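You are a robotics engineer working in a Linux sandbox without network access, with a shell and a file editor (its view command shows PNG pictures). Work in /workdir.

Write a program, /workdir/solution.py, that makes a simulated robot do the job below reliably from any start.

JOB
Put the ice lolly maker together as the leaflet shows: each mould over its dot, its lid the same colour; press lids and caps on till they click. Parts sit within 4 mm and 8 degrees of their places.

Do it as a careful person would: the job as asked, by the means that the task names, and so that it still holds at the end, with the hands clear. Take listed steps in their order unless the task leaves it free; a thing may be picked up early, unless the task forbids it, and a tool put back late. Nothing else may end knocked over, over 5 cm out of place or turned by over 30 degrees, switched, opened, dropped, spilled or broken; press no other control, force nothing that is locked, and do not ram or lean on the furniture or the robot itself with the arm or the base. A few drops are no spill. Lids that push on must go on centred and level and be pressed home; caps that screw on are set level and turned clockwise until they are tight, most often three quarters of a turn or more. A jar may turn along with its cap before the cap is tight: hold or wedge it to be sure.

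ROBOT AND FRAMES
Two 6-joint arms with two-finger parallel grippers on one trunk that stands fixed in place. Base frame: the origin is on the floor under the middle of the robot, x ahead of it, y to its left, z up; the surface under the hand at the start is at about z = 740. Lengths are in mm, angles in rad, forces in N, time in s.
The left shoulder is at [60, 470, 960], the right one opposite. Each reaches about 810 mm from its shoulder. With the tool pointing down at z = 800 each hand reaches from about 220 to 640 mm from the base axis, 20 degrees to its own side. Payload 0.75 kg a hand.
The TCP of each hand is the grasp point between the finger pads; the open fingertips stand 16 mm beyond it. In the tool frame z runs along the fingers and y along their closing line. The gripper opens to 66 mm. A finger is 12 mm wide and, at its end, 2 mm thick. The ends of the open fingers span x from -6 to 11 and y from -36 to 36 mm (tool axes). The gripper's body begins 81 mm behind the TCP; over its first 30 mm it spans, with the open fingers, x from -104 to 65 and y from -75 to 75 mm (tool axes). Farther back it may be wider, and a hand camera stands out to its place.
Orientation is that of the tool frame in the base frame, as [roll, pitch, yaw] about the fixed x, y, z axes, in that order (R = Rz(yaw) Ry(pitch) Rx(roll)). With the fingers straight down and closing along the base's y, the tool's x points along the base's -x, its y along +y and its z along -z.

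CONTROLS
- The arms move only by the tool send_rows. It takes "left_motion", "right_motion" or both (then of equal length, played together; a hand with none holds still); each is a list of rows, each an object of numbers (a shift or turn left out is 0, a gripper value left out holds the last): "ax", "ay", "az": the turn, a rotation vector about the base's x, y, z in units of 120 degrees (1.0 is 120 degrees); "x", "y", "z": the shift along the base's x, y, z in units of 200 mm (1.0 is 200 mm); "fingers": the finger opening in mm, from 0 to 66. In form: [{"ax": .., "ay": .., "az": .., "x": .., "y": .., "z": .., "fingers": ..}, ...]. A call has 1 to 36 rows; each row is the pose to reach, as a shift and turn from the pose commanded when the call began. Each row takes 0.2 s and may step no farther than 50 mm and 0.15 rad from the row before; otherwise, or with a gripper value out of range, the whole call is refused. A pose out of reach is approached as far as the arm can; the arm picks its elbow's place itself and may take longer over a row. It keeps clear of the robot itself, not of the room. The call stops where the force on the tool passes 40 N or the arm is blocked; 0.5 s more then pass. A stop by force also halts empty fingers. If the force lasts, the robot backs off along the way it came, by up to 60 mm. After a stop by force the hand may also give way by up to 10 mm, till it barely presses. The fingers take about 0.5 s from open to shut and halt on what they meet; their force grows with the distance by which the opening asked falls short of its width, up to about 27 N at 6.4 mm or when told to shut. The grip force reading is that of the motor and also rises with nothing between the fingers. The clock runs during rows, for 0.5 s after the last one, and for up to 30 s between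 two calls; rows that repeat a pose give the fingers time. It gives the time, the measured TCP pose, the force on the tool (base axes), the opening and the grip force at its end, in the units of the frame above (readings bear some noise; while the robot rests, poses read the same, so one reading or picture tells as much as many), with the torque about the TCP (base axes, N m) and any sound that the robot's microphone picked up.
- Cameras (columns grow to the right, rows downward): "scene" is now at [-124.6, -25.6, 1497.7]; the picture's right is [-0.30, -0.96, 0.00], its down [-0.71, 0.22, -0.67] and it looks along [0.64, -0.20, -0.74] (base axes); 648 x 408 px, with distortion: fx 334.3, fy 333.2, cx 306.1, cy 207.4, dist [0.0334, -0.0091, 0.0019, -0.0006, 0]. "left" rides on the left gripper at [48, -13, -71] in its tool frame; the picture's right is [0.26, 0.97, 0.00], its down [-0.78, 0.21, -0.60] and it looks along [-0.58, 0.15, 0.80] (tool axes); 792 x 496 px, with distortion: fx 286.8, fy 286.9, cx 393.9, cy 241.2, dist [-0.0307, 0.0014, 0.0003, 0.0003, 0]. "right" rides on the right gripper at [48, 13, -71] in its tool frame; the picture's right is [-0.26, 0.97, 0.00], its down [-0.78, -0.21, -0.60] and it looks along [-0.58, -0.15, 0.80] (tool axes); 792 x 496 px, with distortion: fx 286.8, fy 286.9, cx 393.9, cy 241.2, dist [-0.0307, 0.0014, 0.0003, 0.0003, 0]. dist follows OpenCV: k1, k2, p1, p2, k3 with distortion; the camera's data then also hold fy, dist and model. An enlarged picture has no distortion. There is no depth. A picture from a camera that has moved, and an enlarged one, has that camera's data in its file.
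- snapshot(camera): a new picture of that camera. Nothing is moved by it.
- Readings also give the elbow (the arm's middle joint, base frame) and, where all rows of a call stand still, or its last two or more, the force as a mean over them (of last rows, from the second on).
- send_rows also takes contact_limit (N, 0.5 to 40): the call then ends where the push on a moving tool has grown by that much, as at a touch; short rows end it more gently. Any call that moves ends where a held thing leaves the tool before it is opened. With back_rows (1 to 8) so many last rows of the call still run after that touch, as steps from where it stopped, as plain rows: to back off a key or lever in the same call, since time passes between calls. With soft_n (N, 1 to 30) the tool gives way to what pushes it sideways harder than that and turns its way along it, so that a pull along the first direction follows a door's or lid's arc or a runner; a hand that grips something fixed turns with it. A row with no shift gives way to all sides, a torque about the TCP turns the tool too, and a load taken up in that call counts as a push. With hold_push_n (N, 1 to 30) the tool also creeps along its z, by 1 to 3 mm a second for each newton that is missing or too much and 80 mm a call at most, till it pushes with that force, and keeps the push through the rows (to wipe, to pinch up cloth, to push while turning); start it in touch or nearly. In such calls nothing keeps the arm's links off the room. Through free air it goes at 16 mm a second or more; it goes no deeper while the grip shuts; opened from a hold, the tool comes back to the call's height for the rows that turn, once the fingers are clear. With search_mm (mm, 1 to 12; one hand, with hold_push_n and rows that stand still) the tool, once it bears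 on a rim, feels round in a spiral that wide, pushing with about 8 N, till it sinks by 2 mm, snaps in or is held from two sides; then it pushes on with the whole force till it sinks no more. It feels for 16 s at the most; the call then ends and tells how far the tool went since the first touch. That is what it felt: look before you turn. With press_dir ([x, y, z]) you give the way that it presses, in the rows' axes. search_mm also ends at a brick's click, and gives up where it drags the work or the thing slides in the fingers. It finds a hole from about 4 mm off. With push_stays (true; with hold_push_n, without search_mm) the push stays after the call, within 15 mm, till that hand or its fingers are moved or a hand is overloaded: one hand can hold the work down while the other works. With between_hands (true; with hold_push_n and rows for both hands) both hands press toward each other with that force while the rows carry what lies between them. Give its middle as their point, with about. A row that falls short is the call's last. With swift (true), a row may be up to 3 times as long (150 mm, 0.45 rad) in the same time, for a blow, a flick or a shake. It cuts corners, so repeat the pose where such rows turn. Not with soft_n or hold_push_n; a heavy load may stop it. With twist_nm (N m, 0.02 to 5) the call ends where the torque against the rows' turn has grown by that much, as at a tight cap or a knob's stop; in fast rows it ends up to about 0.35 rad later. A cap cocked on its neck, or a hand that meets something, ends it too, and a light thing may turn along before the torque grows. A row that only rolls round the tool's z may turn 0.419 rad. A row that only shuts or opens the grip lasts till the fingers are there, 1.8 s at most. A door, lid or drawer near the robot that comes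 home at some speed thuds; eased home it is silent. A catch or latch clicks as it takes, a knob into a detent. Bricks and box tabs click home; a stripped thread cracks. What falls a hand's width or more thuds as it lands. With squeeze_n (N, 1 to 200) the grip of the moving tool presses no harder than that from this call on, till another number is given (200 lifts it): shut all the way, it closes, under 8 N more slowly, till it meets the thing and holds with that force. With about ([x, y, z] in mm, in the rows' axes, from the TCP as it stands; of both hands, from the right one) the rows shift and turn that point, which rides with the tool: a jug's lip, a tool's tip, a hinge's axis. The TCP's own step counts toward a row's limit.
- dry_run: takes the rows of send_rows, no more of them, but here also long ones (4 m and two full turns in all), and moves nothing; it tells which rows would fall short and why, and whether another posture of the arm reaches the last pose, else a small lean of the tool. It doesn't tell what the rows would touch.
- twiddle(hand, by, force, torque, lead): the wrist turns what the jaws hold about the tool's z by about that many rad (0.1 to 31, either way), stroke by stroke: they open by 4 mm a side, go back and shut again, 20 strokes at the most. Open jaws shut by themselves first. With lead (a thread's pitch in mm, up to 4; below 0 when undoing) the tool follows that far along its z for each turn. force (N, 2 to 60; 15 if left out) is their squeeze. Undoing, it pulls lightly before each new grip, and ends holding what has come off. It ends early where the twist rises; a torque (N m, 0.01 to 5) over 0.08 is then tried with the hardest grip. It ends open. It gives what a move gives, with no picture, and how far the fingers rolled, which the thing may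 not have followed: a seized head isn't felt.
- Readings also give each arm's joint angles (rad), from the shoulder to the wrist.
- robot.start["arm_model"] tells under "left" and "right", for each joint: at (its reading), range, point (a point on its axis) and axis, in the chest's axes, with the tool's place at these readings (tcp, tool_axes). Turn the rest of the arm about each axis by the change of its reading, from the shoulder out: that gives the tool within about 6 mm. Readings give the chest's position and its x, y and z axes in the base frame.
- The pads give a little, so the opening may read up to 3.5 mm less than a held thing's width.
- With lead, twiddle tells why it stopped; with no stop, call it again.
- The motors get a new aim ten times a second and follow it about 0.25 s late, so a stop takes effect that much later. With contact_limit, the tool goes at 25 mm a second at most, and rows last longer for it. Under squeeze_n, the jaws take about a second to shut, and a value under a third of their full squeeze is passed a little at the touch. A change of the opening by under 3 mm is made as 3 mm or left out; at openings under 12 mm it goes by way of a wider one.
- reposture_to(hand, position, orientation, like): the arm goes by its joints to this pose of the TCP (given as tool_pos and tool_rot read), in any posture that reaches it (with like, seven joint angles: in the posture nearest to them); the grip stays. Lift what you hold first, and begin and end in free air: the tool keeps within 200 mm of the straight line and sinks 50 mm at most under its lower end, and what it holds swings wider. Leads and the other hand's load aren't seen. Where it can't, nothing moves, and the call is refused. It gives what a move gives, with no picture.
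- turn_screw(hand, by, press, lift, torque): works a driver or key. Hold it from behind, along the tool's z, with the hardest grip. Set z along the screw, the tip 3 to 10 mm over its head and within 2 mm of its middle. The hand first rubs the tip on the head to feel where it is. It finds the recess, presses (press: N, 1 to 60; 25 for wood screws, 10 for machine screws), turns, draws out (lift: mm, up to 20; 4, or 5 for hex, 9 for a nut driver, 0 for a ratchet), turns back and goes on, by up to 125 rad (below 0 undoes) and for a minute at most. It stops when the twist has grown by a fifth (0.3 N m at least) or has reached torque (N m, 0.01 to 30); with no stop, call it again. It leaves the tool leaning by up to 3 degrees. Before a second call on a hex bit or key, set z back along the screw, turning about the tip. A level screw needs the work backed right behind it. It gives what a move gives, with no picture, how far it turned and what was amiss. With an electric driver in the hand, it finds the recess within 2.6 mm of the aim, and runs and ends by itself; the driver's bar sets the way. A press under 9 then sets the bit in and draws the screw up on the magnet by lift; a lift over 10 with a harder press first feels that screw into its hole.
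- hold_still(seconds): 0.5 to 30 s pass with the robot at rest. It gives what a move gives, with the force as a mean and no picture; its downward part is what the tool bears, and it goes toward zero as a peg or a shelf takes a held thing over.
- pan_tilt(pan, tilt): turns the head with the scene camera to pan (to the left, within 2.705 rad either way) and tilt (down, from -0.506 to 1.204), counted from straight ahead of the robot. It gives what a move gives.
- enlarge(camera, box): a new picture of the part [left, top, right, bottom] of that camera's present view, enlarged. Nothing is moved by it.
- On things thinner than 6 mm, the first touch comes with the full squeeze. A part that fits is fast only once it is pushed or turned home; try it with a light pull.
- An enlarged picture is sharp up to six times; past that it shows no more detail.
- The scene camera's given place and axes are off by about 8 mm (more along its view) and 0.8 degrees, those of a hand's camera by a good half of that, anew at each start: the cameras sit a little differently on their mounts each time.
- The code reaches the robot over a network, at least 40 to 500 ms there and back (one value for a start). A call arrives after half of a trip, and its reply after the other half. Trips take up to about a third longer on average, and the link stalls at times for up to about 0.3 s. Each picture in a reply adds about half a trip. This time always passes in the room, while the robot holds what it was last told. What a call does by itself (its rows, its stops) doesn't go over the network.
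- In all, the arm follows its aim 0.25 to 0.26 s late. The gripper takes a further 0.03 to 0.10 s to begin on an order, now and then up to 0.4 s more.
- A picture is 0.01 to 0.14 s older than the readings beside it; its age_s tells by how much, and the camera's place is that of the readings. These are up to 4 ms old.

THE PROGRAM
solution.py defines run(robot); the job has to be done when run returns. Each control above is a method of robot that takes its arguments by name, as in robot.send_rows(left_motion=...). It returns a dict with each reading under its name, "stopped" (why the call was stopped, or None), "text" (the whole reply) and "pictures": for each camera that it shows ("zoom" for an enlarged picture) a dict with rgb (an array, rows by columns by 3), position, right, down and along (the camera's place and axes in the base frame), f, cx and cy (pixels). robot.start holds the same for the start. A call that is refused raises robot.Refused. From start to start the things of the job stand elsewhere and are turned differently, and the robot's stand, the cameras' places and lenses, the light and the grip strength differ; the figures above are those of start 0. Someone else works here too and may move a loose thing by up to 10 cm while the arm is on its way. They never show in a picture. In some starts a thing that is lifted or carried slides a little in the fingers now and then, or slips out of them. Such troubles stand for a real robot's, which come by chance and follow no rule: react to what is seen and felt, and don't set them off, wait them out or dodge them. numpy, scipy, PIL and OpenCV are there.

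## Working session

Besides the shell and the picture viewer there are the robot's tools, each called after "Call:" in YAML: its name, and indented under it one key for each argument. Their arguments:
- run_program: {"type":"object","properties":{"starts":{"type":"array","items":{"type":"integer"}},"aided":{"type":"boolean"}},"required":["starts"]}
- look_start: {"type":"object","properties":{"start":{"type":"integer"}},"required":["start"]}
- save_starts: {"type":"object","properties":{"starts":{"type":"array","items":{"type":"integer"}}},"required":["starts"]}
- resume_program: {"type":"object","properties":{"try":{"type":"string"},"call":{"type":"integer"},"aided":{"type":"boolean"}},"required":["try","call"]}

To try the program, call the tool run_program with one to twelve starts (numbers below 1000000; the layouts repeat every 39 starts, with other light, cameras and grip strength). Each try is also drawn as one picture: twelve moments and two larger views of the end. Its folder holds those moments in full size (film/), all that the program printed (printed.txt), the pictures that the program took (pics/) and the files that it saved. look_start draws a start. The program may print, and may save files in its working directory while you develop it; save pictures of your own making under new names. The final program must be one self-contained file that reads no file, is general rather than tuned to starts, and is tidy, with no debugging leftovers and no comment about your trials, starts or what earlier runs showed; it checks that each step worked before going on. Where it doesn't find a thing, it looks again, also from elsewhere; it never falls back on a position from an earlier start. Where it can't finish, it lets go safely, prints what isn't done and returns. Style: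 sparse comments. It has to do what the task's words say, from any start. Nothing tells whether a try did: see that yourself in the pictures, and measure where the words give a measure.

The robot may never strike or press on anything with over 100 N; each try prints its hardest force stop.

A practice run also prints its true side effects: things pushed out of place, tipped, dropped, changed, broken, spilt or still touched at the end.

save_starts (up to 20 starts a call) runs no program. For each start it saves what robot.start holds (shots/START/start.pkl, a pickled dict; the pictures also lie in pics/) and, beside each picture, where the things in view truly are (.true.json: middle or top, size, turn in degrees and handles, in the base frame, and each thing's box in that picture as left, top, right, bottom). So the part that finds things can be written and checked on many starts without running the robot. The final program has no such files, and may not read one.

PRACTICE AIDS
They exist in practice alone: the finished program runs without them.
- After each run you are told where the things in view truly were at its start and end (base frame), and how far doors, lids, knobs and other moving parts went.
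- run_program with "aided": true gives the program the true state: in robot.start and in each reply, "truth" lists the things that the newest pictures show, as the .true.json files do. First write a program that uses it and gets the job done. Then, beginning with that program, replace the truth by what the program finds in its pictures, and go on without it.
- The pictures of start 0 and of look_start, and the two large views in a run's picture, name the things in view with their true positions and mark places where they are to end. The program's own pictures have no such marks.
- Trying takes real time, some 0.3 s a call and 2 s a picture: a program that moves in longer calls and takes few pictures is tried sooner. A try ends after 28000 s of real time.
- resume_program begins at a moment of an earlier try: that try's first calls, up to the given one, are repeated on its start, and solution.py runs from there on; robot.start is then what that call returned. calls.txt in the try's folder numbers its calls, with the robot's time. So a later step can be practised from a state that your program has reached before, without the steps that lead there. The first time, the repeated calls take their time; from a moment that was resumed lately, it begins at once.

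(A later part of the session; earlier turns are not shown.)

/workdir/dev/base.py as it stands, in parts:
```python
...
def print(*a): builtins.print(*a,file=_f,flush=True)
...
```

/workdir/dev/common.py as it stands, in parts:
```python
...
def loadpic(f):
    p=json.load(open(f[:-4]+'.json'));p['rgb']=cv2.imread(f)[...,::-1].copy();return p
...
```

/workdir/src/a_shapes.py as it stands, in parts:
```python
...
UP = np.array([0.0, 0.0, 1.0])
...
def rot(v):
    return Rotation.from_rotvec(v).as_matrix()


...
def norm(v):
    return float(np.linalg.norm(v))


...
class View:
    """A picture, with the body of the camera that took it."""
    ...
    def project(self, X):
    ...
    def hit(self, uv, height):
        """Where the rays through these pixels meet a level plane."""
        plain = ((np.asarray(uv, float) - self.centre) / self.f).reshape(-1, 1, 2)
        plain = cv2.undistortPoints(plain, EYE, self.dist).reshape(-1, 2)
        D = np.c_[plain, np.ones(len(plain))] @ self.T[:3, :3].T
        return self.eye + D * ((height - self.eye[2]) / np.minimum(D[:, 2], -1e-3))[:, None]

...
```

View /workdir/v/m.png

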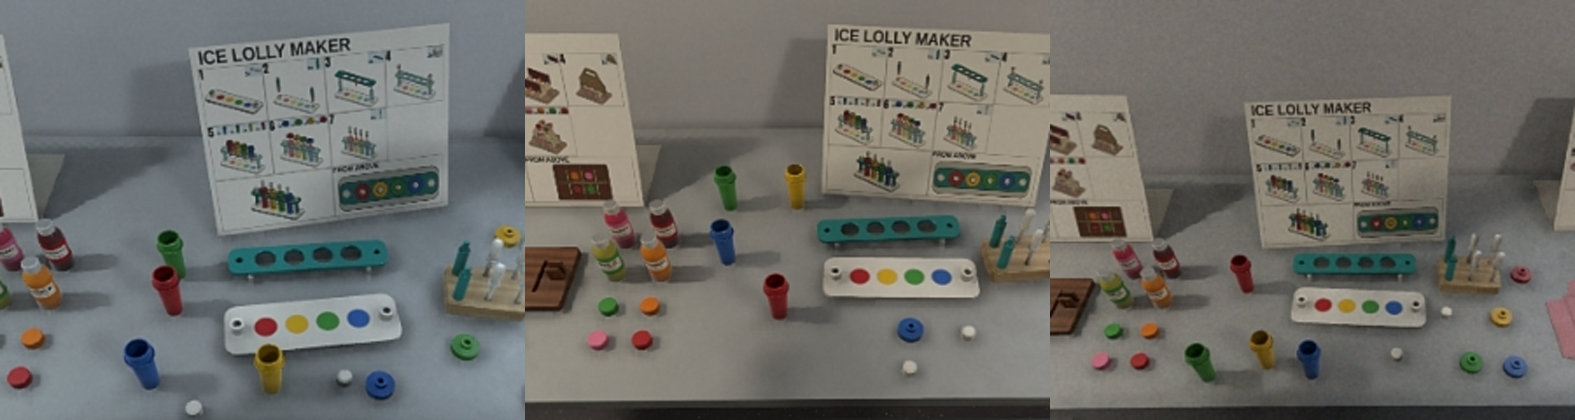

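```bash
cd /workdir && cat > dev/t_leaf.py <<'E'
from t_plan import *
from scipy.optimize import least_squares
class Cam: parent=None
for f,c in(('runs/011_start0/pics/005_scene.png',[(189,47),(449,24),(447,206),(219,235)]),('runs/007_start9/pics/006_scene.png',[(194,102),(401,97),(396,236),(211,247)])):
    v=View(loadpic(f),Cam);uv=(np.array(c)+.5)/1.75-.5+[130,30]
    def res(p):
        x,y,yaw,W,H,l=p;R=rot(UP*yaw)
        X=np.array([[H*np.sin(l),W/2,H*np.cos(l)],[H*np.sin(l),-W/2,H*np.cos(l)],[0,-W/2,0],[0,W/2,0]])@R.T+[x,y,741]
        return (v.project(X)-uv).ravel()
    s=least_squares(res,[600,0,0,380,300,.3]);print(s.x,np.abs(s.fun).max(),v.f,v.eye)
    if '011' in f:
        for u in[(37,305),(60,268),(33,338),(19,377)]: print(v.hit((np.array(u))/1.75+[130,30],740))
        for top,bot in(((38,260),(43,296)),((48,224),(60,260))):
            B=v.hit(np.array(bot)/1.75+[130,30],740)[0];hs=np.arange(50,200);d=np.linalg.norm(v.project(B+hs[:,None]*UP)-(np.array(top)/1.75+[130,30]),axis=1);print(B,hs[d.argmin()])
E
python3 dev/t_leaf.py
```

```text
[632.65 -48.35   0.17 418.74 301.52   0.53] 0.29552096881039347 [334.3 333.2] [-127.    -0.  1489.2]
[[441.27 432.15 740.  ]]
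[[519.3  415.49 740.  ]]
[[377.69 420.68 740.  ]]
[[309.06 421.55 740.  ]]
[459.55 427.62 740.  ] 71
[537.22 419.98 740.  ] 79
[630.82   8.02   0.07 433.58 300.8    0.57] 0.6544441266771202 [256.8 256. ] [-127.1   -0.2 1489.2]
```

```bash
cd /workdir && ls . src dev runs && wc -l src/* dev/*.py && cat dev/build.sh
```

```text
.:
dev
pics
runs
shots
solution.py
src
start0
v

dev:
ba.py
ba2.py
base.py
build.sh
chk.py
common.py
e1.py
e2.py
e3.py
e4.py
e5.py
errm.py
fing.py
geo1.py
geo2.py
geo3.py
hues.py
hyst.py
kin0.py
mont.py
off0.py
play.py
quant.py
reach.py
rec.py
servo.py
stiff.py
t_find.py
t_leaf.py
t_obs.py
t_plan.py
t_plan2.py
trace.py
vis0.py

runs:
001_start0
003_start0
004_start0
005_start0
006_start0
007_start3
007_start9
008_start0
009_start0
010_start0
011_start0

src:
a_shapes.py
b_world.py
c_rig.py
d_plan.py
e_job.py
   405 src/a_shapes.py
   303 src/b_world.py
   172 src/c_rig.py
    99 src/d_plan.py
   159 src/e_job.py
    73 dev/ba.py
    13 dev/ba2.py
    40 dev/base.py
    25 dev/chk.py
    36 dev/common.py
    17 dev/e1.py
    10 dev/e2.py
    39 dev/e3.py
    23 dev/e4.py
    41 dev/e5.py
    47 dev/errm.py
    47 dev/fing.py
    75 dev/geo1.py
    34 dev/geo2.py
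    13 dev/geo3.py
    18 dev/hues.py
     8 dev/hyst.py
    28 dev/kin0.py
    16 dev/mont.py
    38 dev/off0.py
    21 dev/play.py
    30 dev/quant.py
    17 dev/reach.py
    19 dev/rec.py
    13 dev/servo.py
     8 dev/stiff.py
    23 dev/t_find.py
    14 dev/t_leaf.py
    12 dev/t_obs.py
    40 dev/t_plan.py
    10 dev/t_plan2.py
    29 dev/trace.py
    67 dev/vis0.py
  2082 total
#!/bin/bash
# usage: build.sh letters tail...
cd /workdir; L=$1; shift
for f in src/[$L]_*.py "$@"; do cat $f; echo; echo; done | sed -e :a -e '/^\n*$/{$d;N;ba' -e '}' > solution.py
python3 -c "import ast;ast.parse(open('solution.py').read())"
```

```bash
cd /workdir && cat src/a_shapes.py
```

```text
"""Assembles the ice lolly maker: posts, plate, caps, moulds, lids, sticks.

Every picture is fitted with outline models of the parts. One Kalman filter holds the poses of
the parts together with the errors of both arms and all three cameras.
"""
import itertools

import cv2
import numpy as np
from scipy.linalg import block_diag
from scipy.spatial import ConvexHull
from scipy.spatial.transform import Rotation

UP = np.array([0.0, 0.0, 1.0])
EYE = np.eye(3)
DEG = np.pi / 180
TABLE = 740.0
COLOURS = ("red", "yellow", "green", "blue")
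HUE = {"red": 356, "yellow": 44, "green": 122, "blue": 220, "teal": 179, "wood": 35}
DOT_X = {"red": -72.0, "yellow": -24.0, "green": 24.0, "blue": 72.0}
SOCKET_X = (-115.0, 115.0)


# ---------------------------------------------------------------- geometry

def rot(v):
    return Rotation.from_rotvec(v).as_matrix()


def rotvec(R):
    return Rotation.from_matrix(R).as_rotvec()


def norm(v):
    return float(np.linalg.norm(v))


def unit(v):
    return v / np.maximum(np.linalg.norm(v, axis=-1, keepdims=True), 1e-9)


def pose(p=(0, 0, 0), R=EYE):
    T = np.eye(4)
    T[:3, :3], T[:3, 3] = R, p
    return T


def inverse(T):
    return pose(-T[:3, :3].T @ T[:3, 3], T[:3, :3].T)


def apply(T, X):
    return np.asarray(X, float) @ T[:3, :3].T + T[:3, 3]


def nudge(T, d):
    """T shifted by d[:3] and turned about its origin by d[3:], both in the parent's axes."""
    return pose(T[:3, 3] + d[:3], rot(d[3:]) @ T[:3, :3])


def twists(origin, axes):
    """Twists about the world's origin for shifts along the axes and turns about them."""
    return np.block([[axes, np.cross(origin, axes.T).T], [np.zeros((3, 3)), axes]])


def lean(T):
    return float(np.arccos(np.clip(T[2, 2], -1, 1)))


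def heading(T):
    return float(np.arctan2(T[1, 0], T[0, 0]))


# ---------------------------------------------------------------- shapes

def circle(r, step):
    n = int(np.clip(2 * np.pi * r / step, 12, 72))
    a = (np.arange(n) + 0.5) * 2 * np.pi / n
    return np.c_[np.cos(a), np.sin(a), 0 * a]


def edge_set(X, N, tone, T=None):
    """Edge points with outward normals, tangents and the tone that lies inside them."""
    return X, N, np.cross(UP, N) if T is None else T, np.full(len(X), tone, "U6")


class Lathe:
    """A solid of revolution. Marks are rings (r, h, side) that get darker toward that side.

    From farther than `clear` only its marks stand out.
    """

    def __init__(self, outline, colour, marks=(), x=0.0, clear=np.inf):
        self.r, self.h = np.array(outline, float).T
        self.h = self.h + 1e-3 * np.arange(len(self.h))
        self.colour, self.marks, self.clear = colour, marks, clear
        self.at = np.array([x, 0.0, 0.0])

    def edges(self, eye, step):
        eye = eye - self.at
        out, near = [], norm(eye) < self.clear
        r, h = np.r_[0, self.r, 0], np.r_[self.h[0], self.h, self.h[-1]]
        faces = unit(np.c_[np.diff(h), -np.diff(r)])
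        for k in range(1, len(r) - 1 if near else 1):
            a, b = faces[k - 1], faces[k]
            if a[0] * b[1] - a[1] * b[0] > 0.01:
                N = circle(r[k], step)
                X = N * r[k] + UP * h[k]
                side, rise = ((eye - X) * N).sum(1), eye[2] - h[k]
                rim = (a[0] * side + a[1] * rise > 0) != (b[0] * side + b[1] * rise > 0)
                out.append(edge_set(X[rim], N[rim], self.colour))
            if b[0] > 0.3 and h[k + 1] - h[k] > 1.5:
                c = (b[0] * r[k] - b[1] * (eye[2] - h[k])) / (b[0] * max(norm(eye[:2]), 1e-3))
                n = int(np.clip((h[k + 1] - h[k]) / step / 1.5, 1, 24))
                t = ((np.arange(n) + 0.5) / n)[:, None]
                for turn in (-1, 1) if abs(c) < 1 else ():
                    w = np.arctan2(eye[1], eye[0]) + turn * np.arccos(c)
                    N = np.array([np.cos(w), np.sin(w), 0])
                    A, B = N * r[k] + UP * h[k], N * r[k + 1] + UP * h[k + 1]
                    out.append(edge_set(A + t * (B - A), N + 0 * t, self.colour, unit(B - A) + 0 * t))
        for radius, height, side in self.marks:
            if eye[2] - height > (0.7 if side < 0 else 0.15) * norm(eye[:2]):
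                N = circle(radius, step)
                out.append(edge_set(N * radius + UP * height, N * side, "white" if near and side > 0 else "light"))
        return [(X + self.at, N, T, tone) for X, N, T, tone in out]

    def distance(self, X):
        """Roughly how far these points lie outside."""
        r, h = np.hypot(X[..., 0] - self.at[0], X[..., 1]), X[..., 2]
        tops = [np.hypot(np.maximum(r - a, 0), np.maximum(h - b, 0)) for a, b in zip(self.r, self.h)]
        return np.min(tops, axis=0)

    def crossings(self, O, D):
        """Ray parameters at which O + t D is tested, and whether it lies inside there."""
        O = O - self.at
        nearest = -(O[:, :2] * D[:, :2]).sum(1) / np.maximum((D[:, :2] ** 2).sum(1), 1e-9)
        t = np.c_[(self.h - O[:, 2:]) / np.where(D[:, 2:] == 0, 1e-9, D[:, 2:]), nearest,
                  1 - 2.5 / np.linalg.norm(D, axis=1)]
        P = O[:, None] + t[..., None] * D[:, None]
        r = np.c_[np.tile(self.r, (len(O), 1)), np.interp(P[:, -2:, 2], self.h, self.r, 0, 0)]
        return t, np.hypot(P[..., 0], P[..., 1]) < r


class Slab:
    """A rounded plate with holes (x, r, r of the chamfer) along its middle line."""

    def __init__(self, a, b, corner, low, high, colour, holes=()):
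        self.a, self.b, self.corner, self.low, self.high = a, b, corner, low, high
        self.colour, self.holes = colour, holes

    def edges(self, eye, step):
        half = np.array([self.a, self.b, 0]) - [self.corner, self.corner, 0]
        N = circle(self.corner, step)
        X, N = [N * self.corner + np.sign(N) * half], [N]
        for axis, side in itertools.product((0, 1), (-1, 1)):
            t = np.linspace(-1, 1, int(np.clip(2 * half[axis] / step, 4, 50)))[:, None]
            X.append(t * half * EYE[axis] + side * EYE[1 - axis] * (half + self.corner))
            N.append(side * EYE[1 - axis] + 0 * t)
        X, N = np.concatenate(X), np.concatenate(N)
        facing = (((eye - X) * N).sum(1) > 0) == (eye[2] > self.high)
        X[:, 2] = self.high if self.colour == "white" else np.where(facing, self.low, self.high)
        out = [edge_set(X, N, self.colour)]
        for x, r, wide in self.holes:
            N = circle(r, step)
            X = N * r + [x, 0, self.high - (wide - r)]
            side = -((eye - X) * N).sum(1)
            X[side > 0, 2] = self.low
            over = -side > eye[2] - self.high
            X[over] += (N[over] + UP) * (wide - r)
            out.append(edge_set(X, -N, self.colour))
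        return out

    def distance(self, X):
        beyond = np.maximum(np.abs(X[..., :2]) - [self.a - self.corner, self.b - self.corner], 0)
        return np.hypot(np.maximum(np.linalg.norm(beyond, axis=-1) - self.corner, 0), np.maximum(X[..., 2] - self.high, 0))

    def crossings(self, O, D):
        heights = np.linspace(self.low + 0.05, self.high - 0.05, 3)
        t = (heights - O[:, 2:]) / np.where(D[:, 2:] == 0, 1e-9, D[:, 2:])
        P = O[:, None] + t[..., None] * D[:, None]
        beyond = np.maximum(np.abs(P[..., :2]) - [self.a - self.corner, self.b - self.corner], 0)
        inside = np.linalg.norm(beyond, axis=2) < self.corner
        for x, r, wide in self.holes:
            inside &= np.hypot(P[..., 0] - x, P[..., 1]) > [r, r, wide]
        return t, inside


def solids_of(kind, colour):
    if kind == "base":
        dots = [Lathe([(17.9, 12.1), (17.9, 12.2)], c, x=x) for c, x in DOT_X.items()]
        sockets = [Lathe([(10.8, 12), (10.8, 27.8)], "white", [(6.2, 26.8, -1)], x, 0) for x in SOCKET_X]
        return [Slab(134.8, 44.7, 20.4, 0, 12, "white")] + dots + sockets
    if kind == "plate":
        holes = [(x, 17.7, 18.5) for x in DOT_X.values()] + [(x, 5.5, 6.3) for x in SOCKET_X]
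        return [Slab(132.7, 27.7, 16, 0.2, 7, "teal", holes)]
    if kind == "rack":
        return [Slab(61.7, 41.8, 6.4, 0, 25, "wood")]
    if kind == "post":
        return [Lathe([(4.8, 0), (5.8, 1), (5.8, 16), (8.85, 16), (8.85, 71.8), (4.85, 71.8), (4.85, 86.8),
                       (3.85, 87.8)], "teal")]
    if kind == "cap":
        return [Lathe([(11, 0), (11, 13.6), (8, 17)], "white", [(8, 17, 1), (11, 13.6, 1)], clear=260)]
    if kind == "mould":
        return [Lathe([(13.2, 0), (17.05, 69.9), (20.3, 69.9), (20.3, 72.7), (16.75, 72.7), (16.75, 87.7)], colour,
                      [(14.9, 87.7, -1)])]
    if kind == "lid":
        return [Lathe([(20.9, 0), (20.9, 11.4), (8.7, 11.4), (8.7, 20)], colour, [(4.15, 18.6, -1)])]
    return [Lathe([(3, 0), (3.9, 2), (3.9, 62.3), (9, 62.3), (9, 64.5), (6.15, 64.5), (8, 93.8), (7, 98.8), (3.9, 102)],
                  "white")]


class Body:
    """Something with a pose T in the frame of its parent: the room (None), a body or an arm."""

    def __init__(self, index, T=np.eye(4), parent=None):
        self.index, self.T, self.parent = index, T, parent


class Part(Body):
    def __init__(self, index, kind, colour):
        super().__init__(index)
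        self.kind, self.colour = kind, colour
        self.name = colour + " " + kind if colour in COLOURS else kind
        self.solids = solids_of(kind, colour)
        body = self.solids[0]
        self.flat = isinstance(body, Slab)
        self.radius = body.a if self.flat else body.r.max()
        self.height = body.high if self.flat else body.h[-1]
        self.rest = TABLE + {"plate": 14, "post": 9, "stick": 4}.get(kind, 0)
        self.known, self.fitted = False, False

    def distance(self, X):
        return np.min([solid.distance(X) for solid in self.solids], axis=0)

    def edges(self, eye, step):
        sets = [e for solid in self.solids for e in solid.edges(eye, step)]
        sets = sets or [edge_set(np.zeros((0, 3)), np.zeros((0, 3)), "light")]
        return [np.concatenate(column) for column in zip(*sets)]


class Fingers(Body):
    # Sections from the tip back: z, x from, x to, y from, y to (beyond the opening).
    SECTIONS = np.array([[16, -3.5, 8.5, 0, 2], [-15, -13, 16, 2, 12], [-38, -23, 23, 4, 22],
                         [-50, -28, 32, 5, 26], [-62, -28, 30, 6, 26]], float)
    # Straight edges near a tip: from, to, outward normal.
    EDGES = np.array([[[-2.5, 0, 16], [7.5, 0, 16], [0, -1, 0.5]],
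                      [[-2.74, 0.08, 15], [-16.33, 3.66, -25], [0, -1, 0]],
                      [[7.74, 2.15, 15], [12.84, 10.66, -8], [1, 0, 0]]])
    CORNERS = np.array([[x, y, z] for z, x0, x1, y0, y1 in SECTIONS for x in (x0, x1) for y in (y0, y1)])
    PLANES = ConvexHull(CORNERS).equations
    kind, height, radius = "fingers", 0.0, 40.0

    def edges(self, eye, step):
        sets = []
        for side, (a, b, n) in itertools.product((-1, 1), self.EDGES):
            flip = np.array([1, side, 1])
            t = np.linspace(0.08, 1, 12)[:, None]
            X = (a + t * (b - a) + [0, self.parent.opening / 2, 0]) * flip
            sets.append(edge_set(X, unit(n) * flip + 0 * t, "dark", unit(b - a) * flip + 0 * t))
        return [np.concatenate(column) for column in zip(*sets)]

    def hide(self, O, D):
        """Whether a finger lies between O and O + D."""
        hidden = np.zeros(len(D), bool)
        for side in (-1, 1):
            flip = np.array([1, side, 1])
            height = (O * flip - [0, self.parent.opening / 2, 0]) @ self.PLANES[:, :3].T + self.PLANES[:, 3] - 0.6
            rate = (D * flip) @ self.PLANES[:, :3].T + 1e-9
            t = -height / rate
            hidden |= np.where(rate < 0, t, 0).max(1) < np.where(rate > 0, t, 1).min(1).clip(0, 1)
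        return hidden


# ---------------------------------------------------------------- pictures

def likeness(rgb, tone):
    """About 1 where the colours have that tone, about 0 elsewhere."""
    rgb = rgb + 4
    if tone == "white":
        return 1.8 * np.log(rgb.min(-1) / 115)
    if tone == "light":
        return 1.8 * np.log(rgb.max(-1) / 115)
    if tone == "dark":
        return -0.6 * np.log(rgb.max(-1) / 70)
    total = rgb.sum(-1)
    a = (rgb[..., 0] - 0.5 * (rgb[..., 1] + rgb[..., 2])) / total
    b = 0.866 * (rgb[..., 1] - rgb[..., 2]) / total
    c, s = np.cos(HUE[tone] * DEG), np.sin(HUE[tone] * DEG)
    return np.sqrt(np.clip((a * c + b * s - np.abs(b * c - a * s) - 0.035) / 0.25, 0, 1))


def sample(image, uv, outside=0):
    flat = np.ascontiguousarray(uv, np.float32).reshape(-1, 2)
    count = len(flat)
    grid = np.concatenate([flat, np.zeros((-count % 512 + 512, 2), np.float32)]).reshape(-1, 512, 2)
    values = cv2.remap(image, grid, None, cv2.INTER_LINEAR, borderValue=outside)
    return values.reshape(-1, *image.shape[2:])[:count].reshape(*uv.shape[:-1], *image.shape[2:])


def balanced(rgb):
    """The picture with its greys made neutral and of a standard brightness."""
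    pixels = rgb[::4, ::4].reshape(-1, 3).astype(np.float32) + 1
    grey = np.ones(3, np.float32)
    for tolerance in (1.5, 1.2, 1.12):
        plain = pixels / grey
        chosen = (plain.max(1) < tolerance * plain.min(1)) & (pixels.max(1) > 55)
        if chosen.sum() < 200:
            break
        grey = np.median(pixels[chosen], axis=0)
    gain = 115 / grey if grey.max() > 1 else grey
    return cv2.GaussianBlur(rgb.astype(np.float32), (0, 0), 0.6) * gain


def camera_pose(picture):
    u, _, v = np.linalg.svd(np.c_[picture["right"], picture["down"], picture["along"]])
    return pose(picture["position"], u @ v)


class View:
    """A picture, with the body of the camera that took it."""

    def __init__(self, picture, camera):
        self.camera, self.T = camera, camera_pose(picture)
        self.image = balanced(picture["rgb"])
        self.f = np.array([picture["f"], picture.get("fy", picture["f"])])
        self.centre = np.array([picture["cx"], picture["cy"]])
        self.dist = np.array(picture.get("dist", np.zeros(5)), float)
        dark = (self.image.max(2) < 42).astype(np.uint8)
        dark = cv2.morphologyEx(dark, cv2.MORPH_OPEN, np.ones((25, 25), np.uint8))
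        self.free = 1 - dark.astype(np.float32) * (camera.parent is None)
        self.maps = {}

    @property
    def eye(self):
        return self.T[:3, 3]

    def depth(self, X):
        return (X - self.eye) @ self.T[:3, 2]

    def scale(self, X):
        """Millimetres to a pixel there."""
        return np.maximum(self.depth(X), 40) / self.f[0]

    def project(self, X):
        P = (X - self.eye) @ self.T[:3, :3]
        z = np.maximum(P[..., 2], 1.0)
        x, y = P[..., 0] / z, P[..., 1] / z
        k1, k2, p1, p2 = self.dist[:4]
        r2 = np.minimum(x * x + y * y, 5)
        g = 1 + k1 * r2 + k2 * r2 * r2
        u = x * g + p2 * r2 + 2 * np.clip(p1 * x * y + p2 * x * x, -0.02, 0.02)
        v = y * g + p1 * r2 + 2 * np.clip(p1 * y * y + p2 * x * y, -0.02, 0.02)
        return np.stack([u, v], -1) * self.f + self.centre

    def hit(self, uv, height):
        """Where the rays through these pixels meet a level plane."""
        plain = ((np.asarray(uv, float) - self.centre) / self.f).reshape(-1, 1, 2)
        plain = cv2.undistortPoints(plain, EYE, self.dist).reshape(-1, 2)
        D = np.c_[plain, np.ones(len(plain))] @ self.T[:3, :3].T
        return self.eye + D * ((height - self.eye[2]) / np.minimum(D[:, 2], -1e-3))[:, None]

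    def shows(self, X):
        uv = self.project(X)
        inside = ((uv > 4) & (uv < np.array(self.free.shape[::-1]) - 5)).all(-1)
        return inside & (sample(self.free, uv) > 0.99) & (self.depth(X) > 20)

    def map(self, tone):
        if tone not in self.maps:
            self.maps[tone] = likeness(self.image, tone).astype(np.float32)
        return self.maps[tone]

    def normals(self, X, N, T):
        uv = self.project(X)
        t = unit(self.project(X + 0.05 * T) - uv)
        n = np.c_[-t[:, 1], t[:, 0]]
        return uv, n * np.where(((self.project(X + 0.05 * N) - uv) * n).sum(1) < 0, -1, 1)[:, None]

    def find_edges(self, uv, n, tones, spread):
        """How far along each normal the likeliest edge lies, and whether there is one."""
        reach = int(2.2 * spread) + 4
        k = np.arange(-reach, reach + 0.1, 0.5)
        line = uv[:, None] + k[:, None] * n[:, None]
        colours = sum(sample(self.image, line + d * n[:, None, ::-1] * [1, -1]) for d in (-1, 0, 1)) / 3
        slope = np.pad(np.linalg.norm(colours[:, 2:] - colours[:, :-2], axis=2), ((0, 0), (1, 1)))
        like = np.zeros(slope.shape, np.float32)
        for tone in set(tones):
            like[tones == tone] = likeness(colours[tones == tone], tone)
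        drop = np.pad(like[:, :-8] - like[:, 8:], ((0, 0), (4, 4)))
        drop[tones == "white"] = np.maximum(drop, -0.6 * drop)[tones == "white"]
        peak = (slope >= np.roll(slope, 1, 1)) & (slope > np.roll(slope, -1, 1))
        peak &= (drop > 0.14) & (slope > 2.5) & (sample(self.free, line) > 0.5)
        score = peak * np.minimum(drop, 0.6) * np.sqrt(np.minimum(slope, 30)) * np.exp(-0.5 * (k / spread) ** 2)
        i, j = np.arange(len(uv)), score.argmax(1).clip(1, len(k) - 2)
        a, b, c = slope[i, j - 1], slope[i, j], slope[i, j + 1]
        return k[j] + np.clip(0.25 * (a - c) / np.minimum(a - 2 * b + c, -1e-6), -0.25, 0.25), score[i, j] > 0.02

    def contrast(self, X, n, tones, shifts, gap):
        """Mean drop of likeness across the outline, for each of these shifts of it."""
        uv = self.project(X + shifts[:, None])
        drop = np.zeros(uv.shape[:2], np.float32)
        for tone in set(tones):
            m, image = tones == tone, self.map(tone)
            drop[:, m] = sample(image, uv[:, m] - gap * n[m]) - sample(image, uv[:, m] + gap * n[m])
        free = sample(self.free, uv) > 0.5
        return (np.clip(drop, -0.6, 0.6) * free).sum(1) / (0.6 * np.maximum(free.sum(1), 0.6 * len(X)))
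```

```bash
cd /workdir && cat src/b_world.py
```

```text
# ---------------------------------------------------------------- arms

class Arm:
    """Kinematics of one arm; q are its six joint angles as the motors read them."""
    LINKS = np.array([[0, 0, 0], [0, 0, 0], [59.5, 0, 300], [0, 0, 200], [0, 0, 100], [0, 0, 0]])
    TOOL = 199.8
    LOW = np.array([-2.9, -1.7, 0.62, -2.8, 0.25, -2.85])
    HIGH = np.array([2.9, 1.17, 2.9, 2.8, 2.1, 2.85])
    # A joint rests until its aim is this far off; smaller steps than STILL aren't made.
    PLAY = np.array([3.3, 13, 5.5, 2, 3, 2]) / 1000
    STILL = np.array([0.5, 0.9, 1.0, 2.0, 2.0, 2.5]) / 1000
    # The share of its slack that a resting joint keeps, and how far one reading is believed.
    EASE = np.array([1, 1, 0.5, 1, 1, 1])
    TRUST = np.array([0.6, 0.5, 0.4, 0.4, 0.4, 0.4])
    SAG = np.array([0, 0.013, 0, 0, 0, 0])
    STIFFNESS = np.array([200, 230, 450, 40, 120, 30]) * 1000.0
    # Errors: joint zeros, sag under load, pose of the foot, and what is left over at the tool.
    DOUBT = np.r_[[0.035] * 6, 0, 0.003, 0.004, 0.02, 0.02, 0, [12] * 3, [0.025] * 3, [0.5] * 3, [0.002] * 3]

    def __init__(self, name, index):
        self.name, self.index = name, index
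        self.sign = 1 if name == "right" else -1
        self.shoulder = np.array([60.0, -470.0 * self.sign, 960.0])
        self.q, self.opening, self.held = np.zeros(6), 66.0, None
        self.slack, self.bend, self.play, self.force = self.SAG, np.zeros(6), self.PLAY, np.zeros(3)

    def chain(self, q):
        """The tool's pose, and each joint's axis and place."""
        R, p, axes, places = EYE, self.shoulder, [], []
        for k, (link, angle) in enumerate(zip(self.LINKS, q)):
            p = p + R @ link
            c, s = np.cos(angle), np.sin(angle)
            if k in (1, 2, 4):
                axes.append(R[:, 1])
                R = R @ np.array([[c, 0, s], [0, 1, 0], [-s, 0, c]])
            else:
                axes.append(R[:, 2] * self.sign)
                R = R @ np.array([[c, -s * self.sign, 0], [s * self.sign, c, 0], [0, 0, 1]])
            places.append(p)
        return pose(p + self.TOOL * R[:, 2], R), np.array(axes), np.array(places)

    def angles(self, T):
        """Joint angles for one or many tool poses; out of reach, the arm is stretched."""
        x, y, z = np.moveaxis(T[..., :3, 3] - self.TOOL * T[..., :3, 2] - self.shoulder, -1, 0)
        upper, fore, kink = np.hypot(59.5, 300), 300.0, np.arctan2(59.5, 300)
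        yaw, span = np.arctan2(y, x), np.sqrt(x * x + y * y + z * z)
        rise = np.arccos(np.clip((upper ** 2 + span ** 2 - fore ** 2) / (2 * upper * span), -1, 1))
        bend = np.arccos(np.clip((span ** 2 - upper ** 2 - fore ** 2) / (2 * upper * fore), -1, 1))
        q2, q3 = np.arctan2(np.hypot(x, y), z) - rise - kink, bend + kink
        M = Rotation.from_euler("ZY", np.stack([yaw, q2 + q3], -1)).inv().as_matrix() @ T[..., :3, :3]
        return np.stack([self.sign * yaw, q2, q3, self.sign * np.arctan2(M[..., 1, 2], M[..., 0, 2]),
                         np.arccos(np.clip(M[..., 2, 2], -1, 1)),
                         self.sign * np.arctan2(M[..., 2, 1], -M[..., 2, 0])], -1)

    def margin(self, q):
        return np.minimum(q - self.LOW, self.HIGH - q).min(-1)

    def load(self, q):
        """Torque of the arm's weight on each joint."""
        T, axes, P = self.chain(q)
        masses = [(1, 0.8, (P[1] + P[2]) / 2), (2, 0.8, (P[2] + P[4]) / 2), (5, 0.9, P[4] + T[:3, :3] @ [-15, 0, 80])]
        lever = sum((np.arange(6) <= last)[:, None] * m * (at - P) for last, m, at in masses)
        return -0.00981 * (lever[:, 1] * axes[:, 0] - lever[:, 0] * axes[:, 1])

    def true_pose(self, q, error):
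        """The tool's true pose at these readings, and its twists for each error."""
        load = self.load(q)
        T, axes, places = self.chain(q + error[:6] + error[6:12] * load)
        foot = nudge(pose(self.shoulder), error[12:18])
        shift = foot @ pose(-self.shoulder)
        T, axes, places = nudge(shift @ T, error[18:]), axes @ shift[:3, :3].T, apply(shift, places)
        joints = np.c_[np.cross(places, axes), axes].T
        return T, np.c_[joints, joints * load, twists(foot[:3, 3], EYE), twists(T[:3, 3], EYE)]

    def readings_for(self, T, error):
        """The readings at which the tool truly has this pose (or these poses)."""
        T = np.array(T)
        T[..., :3, :3] = rot(-error[21:]) @ T[..., :3, :3]
        T[..., :3, 3] -= error[18:21]
        q = self.angles(pose(self.shoulder) @ inverse(nudge(pose(self.shoulder), error[12:18])) @ T) - error[:6]
        return q - error[6:12] * self.load(q if q.ndim == 1 else self.q)


# ---------------------------------------------------------------- the filter

class World:
    def __init__(self):
        self.x, self.P = np.zeros(0), np.zeros((0, 0))
        self.arms = [Arm(name, self.claim(24)) for name in ("left", "right")]
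        for arm in self.arms:
            self.P[arm.index, arm.index] = np.diag(arm.DOUBT ** 2)
            arm.camera = Body(self.claim(6), parent=arm)
            arm.fingers = Fingers(self.claim(6), parent=arm)
        self.head = Body(self.claim(6))
        self.base = Part(self.claim(6), "base", "white")
        self.plate = Part(self.claim(6), "plate", "teal")
        self.rack = Part(self.claim(6), "rack", "wood")
        self.posts = [Part(self.claim(6), "post", "teal") for _ in range(2)]
        self.caps = [Part(self.claim(6), "cap", "white") for _ in range(2)]
        self.moulds = [Part(self.claim(6), "mould", c) for c in COLOURS]
        self.lids = [Part(self.claim(6), "lid", c) for c in COLOURS]
        self.sticks = [Part(self.claim(6), "stick", "white") for _ in range(4)]
        self.parts = [self.base, self.plate, self.rack] + self.posts + self.caps + self.moulds + self.lids + self.sticks

    def claim(self, count):
        self.x, self.P = np.pad(self.x, (0, count)), np.pad(self.P, (0, count))
        return slice(len(self.x) - count, len(self.x))

    def frame(self, body):
        """The body's pose in the room, and its twists for each entry of the state."""
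        if body is None:
            return np.eye(4), np.zeros((6, len(self.x)))
        if isinstance(body, Arm):
            J = np.zeros((6, len(self.x)))
            T, J[:, body.index] = body.true_pose(body.q, self.x[body.index])
            return T, J
        outer, J = self.frame(body.parent)
        T = outer @ nudge(body.T, self.x[body.index])
        J[:, body.index] = twists(T[:3, 3], outer[:3, :3])
        return T, J

    def pose(self, body):
        if body is None or isinstance(body, Arm):
            return self.frame(body)[0]
        return self.pose(body.parent) @ nudge(body.T, self.x[body.index])

    def relative(self, body, other):
        return inverse(self.pose(other)) @ self.pose(body)

    def put(self, body, parent, T, shift, turn, pivot=(0, 0, 0)):
        """Starts the body afresh at T in its parent, with these doubts."""
        body.parent, body.T, body.known = parent, T, True
        self.x[body.index] = self.P[body.index] = self.P[:, body.index] = 0
        self.loosen(body, shift, turn, pivot)

    def set_down(self, part, T, shift, turn=0.02):
        """Starts the part afresh, upright at T."""
        turn *= part.flat
        self.put(part, None, pose(T[:3, 3], rot(UP * heading(T))), [shift, shift, 0.3], [0.002, 0.002, turn])

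    def loosen(self, body, shift, turn, pivot=(0, 0, 0)):
        """Adds doubt along and about the parent's axes; the turn is about a point of the body."""
        M = twists(body.T[:3, :3] @ pivot, EYE) * np.r_[np.ones(3) * shift, np.ones(3) * turn]
        self.P[body.index, body.index] += M @ M.T

    def moved(self, arm, q):
        """New readings: what was left over at the tool fades with the way."""
        keep = np.exp(-norm((q - arm.q) * [500, 500, 400, 200, 200, 100]) / 150)
        rest = slice(arm.index.stop - 6, arm.index.stop)
        self.x[rest] *= keep
        self.P[rest] *= keep
        self.P[:, rest] *= keep
        self.P[rest, rest] += np.diag(arm.DOUBT[-6:] ** 2 * (1 - keep ** 2))
        arm.q = q

    def doubt(self, body, other, point=(0, 0, 0)):
        """Covariance of a point of the body as seen from the other body."""
        (T, J), (_, K) = self.frame(body), self.frame(other)
        A = np.c_[EYE, np.cross(apply(T, point), EYE)] @ (J - K)
        return A @ self.P @ A.T, A

    def correct(self, A, miss, sigma):
        """A measurement: A times the state's error is that miss."""
        gain = self.P @ A.T @ np.linalg.inv(A @ self.P @ A.T + np.diag(np.ones(len(A)) * np.square(sigma)))
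        self.x += gain @ miss
        self.P -= gain @ A @ self.P

    def outline(self, view, body, others):
        """The body's edge points that this view can show against another colour."""
        T = self.pose(body)
        scale = view.scale(apply(T, UP * body.height / 2))
        X, N, tangents, tones = body.edges(apply(inverse(T), view.eye), max(5 * scale, 1.5))
        X, N, tangents = apply(T, X), N @ T[:3, :3].T, tangents @ T[:3, :3].T
        keep = view.shows(X)
        if body.kind == "fingers" or not keep.any():
            return X[keep], N[keep], tangents[keep], tones[keep]
        across = unit(np.cross(tangents, X - view.eye))
        D = X + across * (np.sign((across * N).sum(1)) * 2 * view.scale(X))[:, None] - view.eye
        length = np.linalg.norm(D, axis=1)
        for other, place in others + [(body, T)]:
            middle = apply(place, UP * other.height / 2) - view.eye
            near = keep & (np.linalg.norm(np.cross(D, middle), axis=1) < length * (other.radius + other.height / 2 + 9))
            back = inverse(place)
            for solid in other.solids if near.any() else ():
                t, inside = solid.crossings(np.tile(apply(back, view.eye), (near.sum(), 1)), D[near] @ back[:3, :3].T)
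                ahead = (t - 1) * length[near, None] < -np.where(other is body, 5, 2)
                alike = (tones[near] == solid.colour)[:, None]
                keep[near] &= ~(inside & (t > 0) & (ahead | alike)).any(1)
        for arm in self.arms:
            if arm is view.camera.parent or arm is body.parent:
                back = inverse(self.pose(arm))
                keep &= ~arm.fingers.hide(apply(back, view.eye), (X - view.eye) @ back[:3, :3].T)
        return X[keep], N[keep], tangents[keep], tones[keep]

    def seek(self, view, body, X, n, tones):
        """Moves the estimate to where the outline suits the picture best within its doubt."""
        C, A = self.doubt(body, view.camera, apply(inverse(self.pose(body)), X.mean(0)))
        variances, axes = np.linalg.eigh(C)
        sigmas = np.sqrt(np.maximum(variances, 1e-6))
        uv = view.project(X)
        rates = [np.abs(((view.project(X + axis) - uv) * n).sum(1)).mean() for axis in axes.T]
        stride = 1.2
        while np.prod([2 * int(2.8 * s * r / stride) + 1 for s, r in zip(sigmas, rates)]) > 14000:
            stride *= 1.1
        steps = [np.arange(-int(2.8 * s * r / stride), int(2.8 * s * r / stride) + 1) * stride / r
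                 for s, r in zip(sigmas, rates)]
        grid = np.stack(np.meshgrid(*steps), -1).reshape(-1, 3)
        some = slice(None, None, len(X) // 70 + 1)
        score = view.contrast(X[some], n[some], tones[some], grid @ axes.T, 2 + 0.7 * stride)
        best = grid[(score - 0.012 * ((grid / sigmas) ** 2).sum(1)).argmax()]
        self.x += self.P @ A.T @ axes @ (best / sigmas ** 2)
        return 2.5 + stride

    def sight(self, view, body, need=0.5, spread=None):
        """Fits the body to the picture. Gives the share of its outline found, or None out of view."""
        prior = self.x.copy()
        others = [(p, self.pose(p)) for p in self.parts if p.known and p is not body]
        for _ in range(12):
            view.T, K = self.frame(view.camera)
            X, N, tangents, tones = self.outline(view, body, others)
            if len(X) < 12:
                self.x = prior
                return None
            uv, n = view.normals(X, N, tangents)
            g = np.stack([((view.project(X + 0.01 * e) - uv) * n).sum(1) * 100 for e in EYE], 1)
            G, A = np.c_[g, np.cross(X, g)], self.frame(body)[1] - K
            S = A @ self.P @ A.T
            if spread is None:
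                spread = max(1.7, 1.3 * np.sqrt(np.percentile(((G @ S) * G).sum(1), 80)))
                if spread > 4.5:
                    spread = self.seek(view, body, X, n, tones)
                    continue
            miss, found = view.find_edges(uv, n, tones, spread)
            # Each outline may also be shifted and fattened a little in the picture.
            H, S = np.c_[G, n, np.ones(len(n))], block_diag(S, np.diag([0.15, 0.15, 0.3]) ** 2)
            noise = np.hypot(max(0.4, 0.25 * spread), 0.15 / view.scale(X))
            aim, left = miss + G @ A @ (self.x - prior), miss
            for width in (1.0, 0.6, 0.45):
                w = found * min(1, 60 / len(X)) / noise ** 2 / (1 + (left / (width * spread + 0.3)) ** 2) ** 2
                information = (H.T * w) @ H
                damping = np.linalg.inv(np.eye(9) + information @ S)
                pull = damping @ (H.T * w) @ aim
                left = aim - H @ S @ pull
            self.x = prior + self.P @ A.T @ pull[:6]
            if spread < 1.5:
                break
            spread *= 0.65
        share = (found & (np.abs(left) < 0.8 + 0.2 / view.scale(X))).mean()
        if share < need or pull @ S @ pull > 30:
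            self.x = prior
            return min(share, need - 0.01)
        PA = self.P @ A.T
        self.P -= PA @ (damping @ information)[:6, :6] @ PA.T
        self.P = (self.P + self.P.T) / 2
        return share

    def candidates(self, view, part, area):
        """Upright poses in that area at which the part's outline suits the picture, best first."""
        view.T = self.pose(view.camera)
        step, cell = (5.0, 150) if part.flat else (2.5, 50)
        grid = np.mgrid[area[0]:area[1]:step, area[2]:area[3]:step].reshape(2, -1).T
        grid = np.c_[grid, np.full(len(grid), part.rest)]
        tone = np.maximum(view.map("yellow"), view.map("green")) if part is self.base else view.map(part.colour)
        around = int({"base": 40, "plate": 24, "rack": 24}.get(part.kind, 4) / view.scale(grid.mean(0)))
        tone = cv2.dilate((tone > 0.3).astype(np.float32), np.ones((around, around)))
        grid = grid[sample(tone, view.project(grid + UP * 0.7 * part.height)) > 0.5]
        cells = np.unique(grid[:, :2] // cell, axis=0, return_inverse=True)[1].ravel()
        found = []
        for k, yaw in itertools.product(set(cells), np.arange(0, 360 if part is self.base else 1 + 179 * part.flat, 5)):
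            places = grid[cells == k]
            T = pose(places.mean(0), rot(UP * yaw * DEG))
            X, N, tangents, tones = part.edges(apply(inverse(T), view.eye), 12 if part.flat else 4)
            some = slice(None, None, len(X) // 50 + 1)
            X, N, tangents = apply(T, X[some]), N[some] @ T[:3, :3].T, tangents[some] @ T[:3, :3].T
            score = view.contrast(X, view.normals(X, N, tangents)[1], tones[some], places - T[:3, 3],
                                  step / view.scale(T[:3, 3]) * (1.2 if part.flat else 0.8))
            for j in np.argsort(-score)[:1 if part.flat else 20]:
                found.append((score[j], pose(places[j], T[:3, :3])))
        others = [(p, inverse(self.pose(p))) for p in self.parts if p.known and p.colour == part.colour]
        best = []
        for score, T in sorted(found, key=lambda f: -f[0]):
            if score < 0.25 or len(best) == 5:
                break
            line = T[:3, 3] + UP * part.height / 2 + np.outer(np.arange(0, 200, 4), unit(view.eye - T[:3, 3]))
            taken = any(p.distance(apply(back, line)).min() < 1 for p, back in others)
            if not taken and all(norm((T - B)[:2, 3]) > 15 for _, B in best):
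                best.append((score, T))
        return best

    def find(self, view, part, area):
        """Looks for the part anywhere in the area (x from, x to, y from, y to)."""
        part.known = False
        x, P, tried = self.x, self.P, []
        for score, T in self.candidates(view, part, area):
            self.x, self.P = x.copy(), P.copy()
            self.set_down(part, T, 40, 0.1)
            share = self.sight(view, part, 0.55, 10 if part.flat else 3.5) or 0
            if share >= 0.55:
                tried.append((share + score, part.T, self.x, self.P))
        self.x, self.P, part.known = x, P, bool(tried)
        if tried:
            _, part.T, self.x, self.P = max(tried, key=lambda t: t[0])
        return part.known
```

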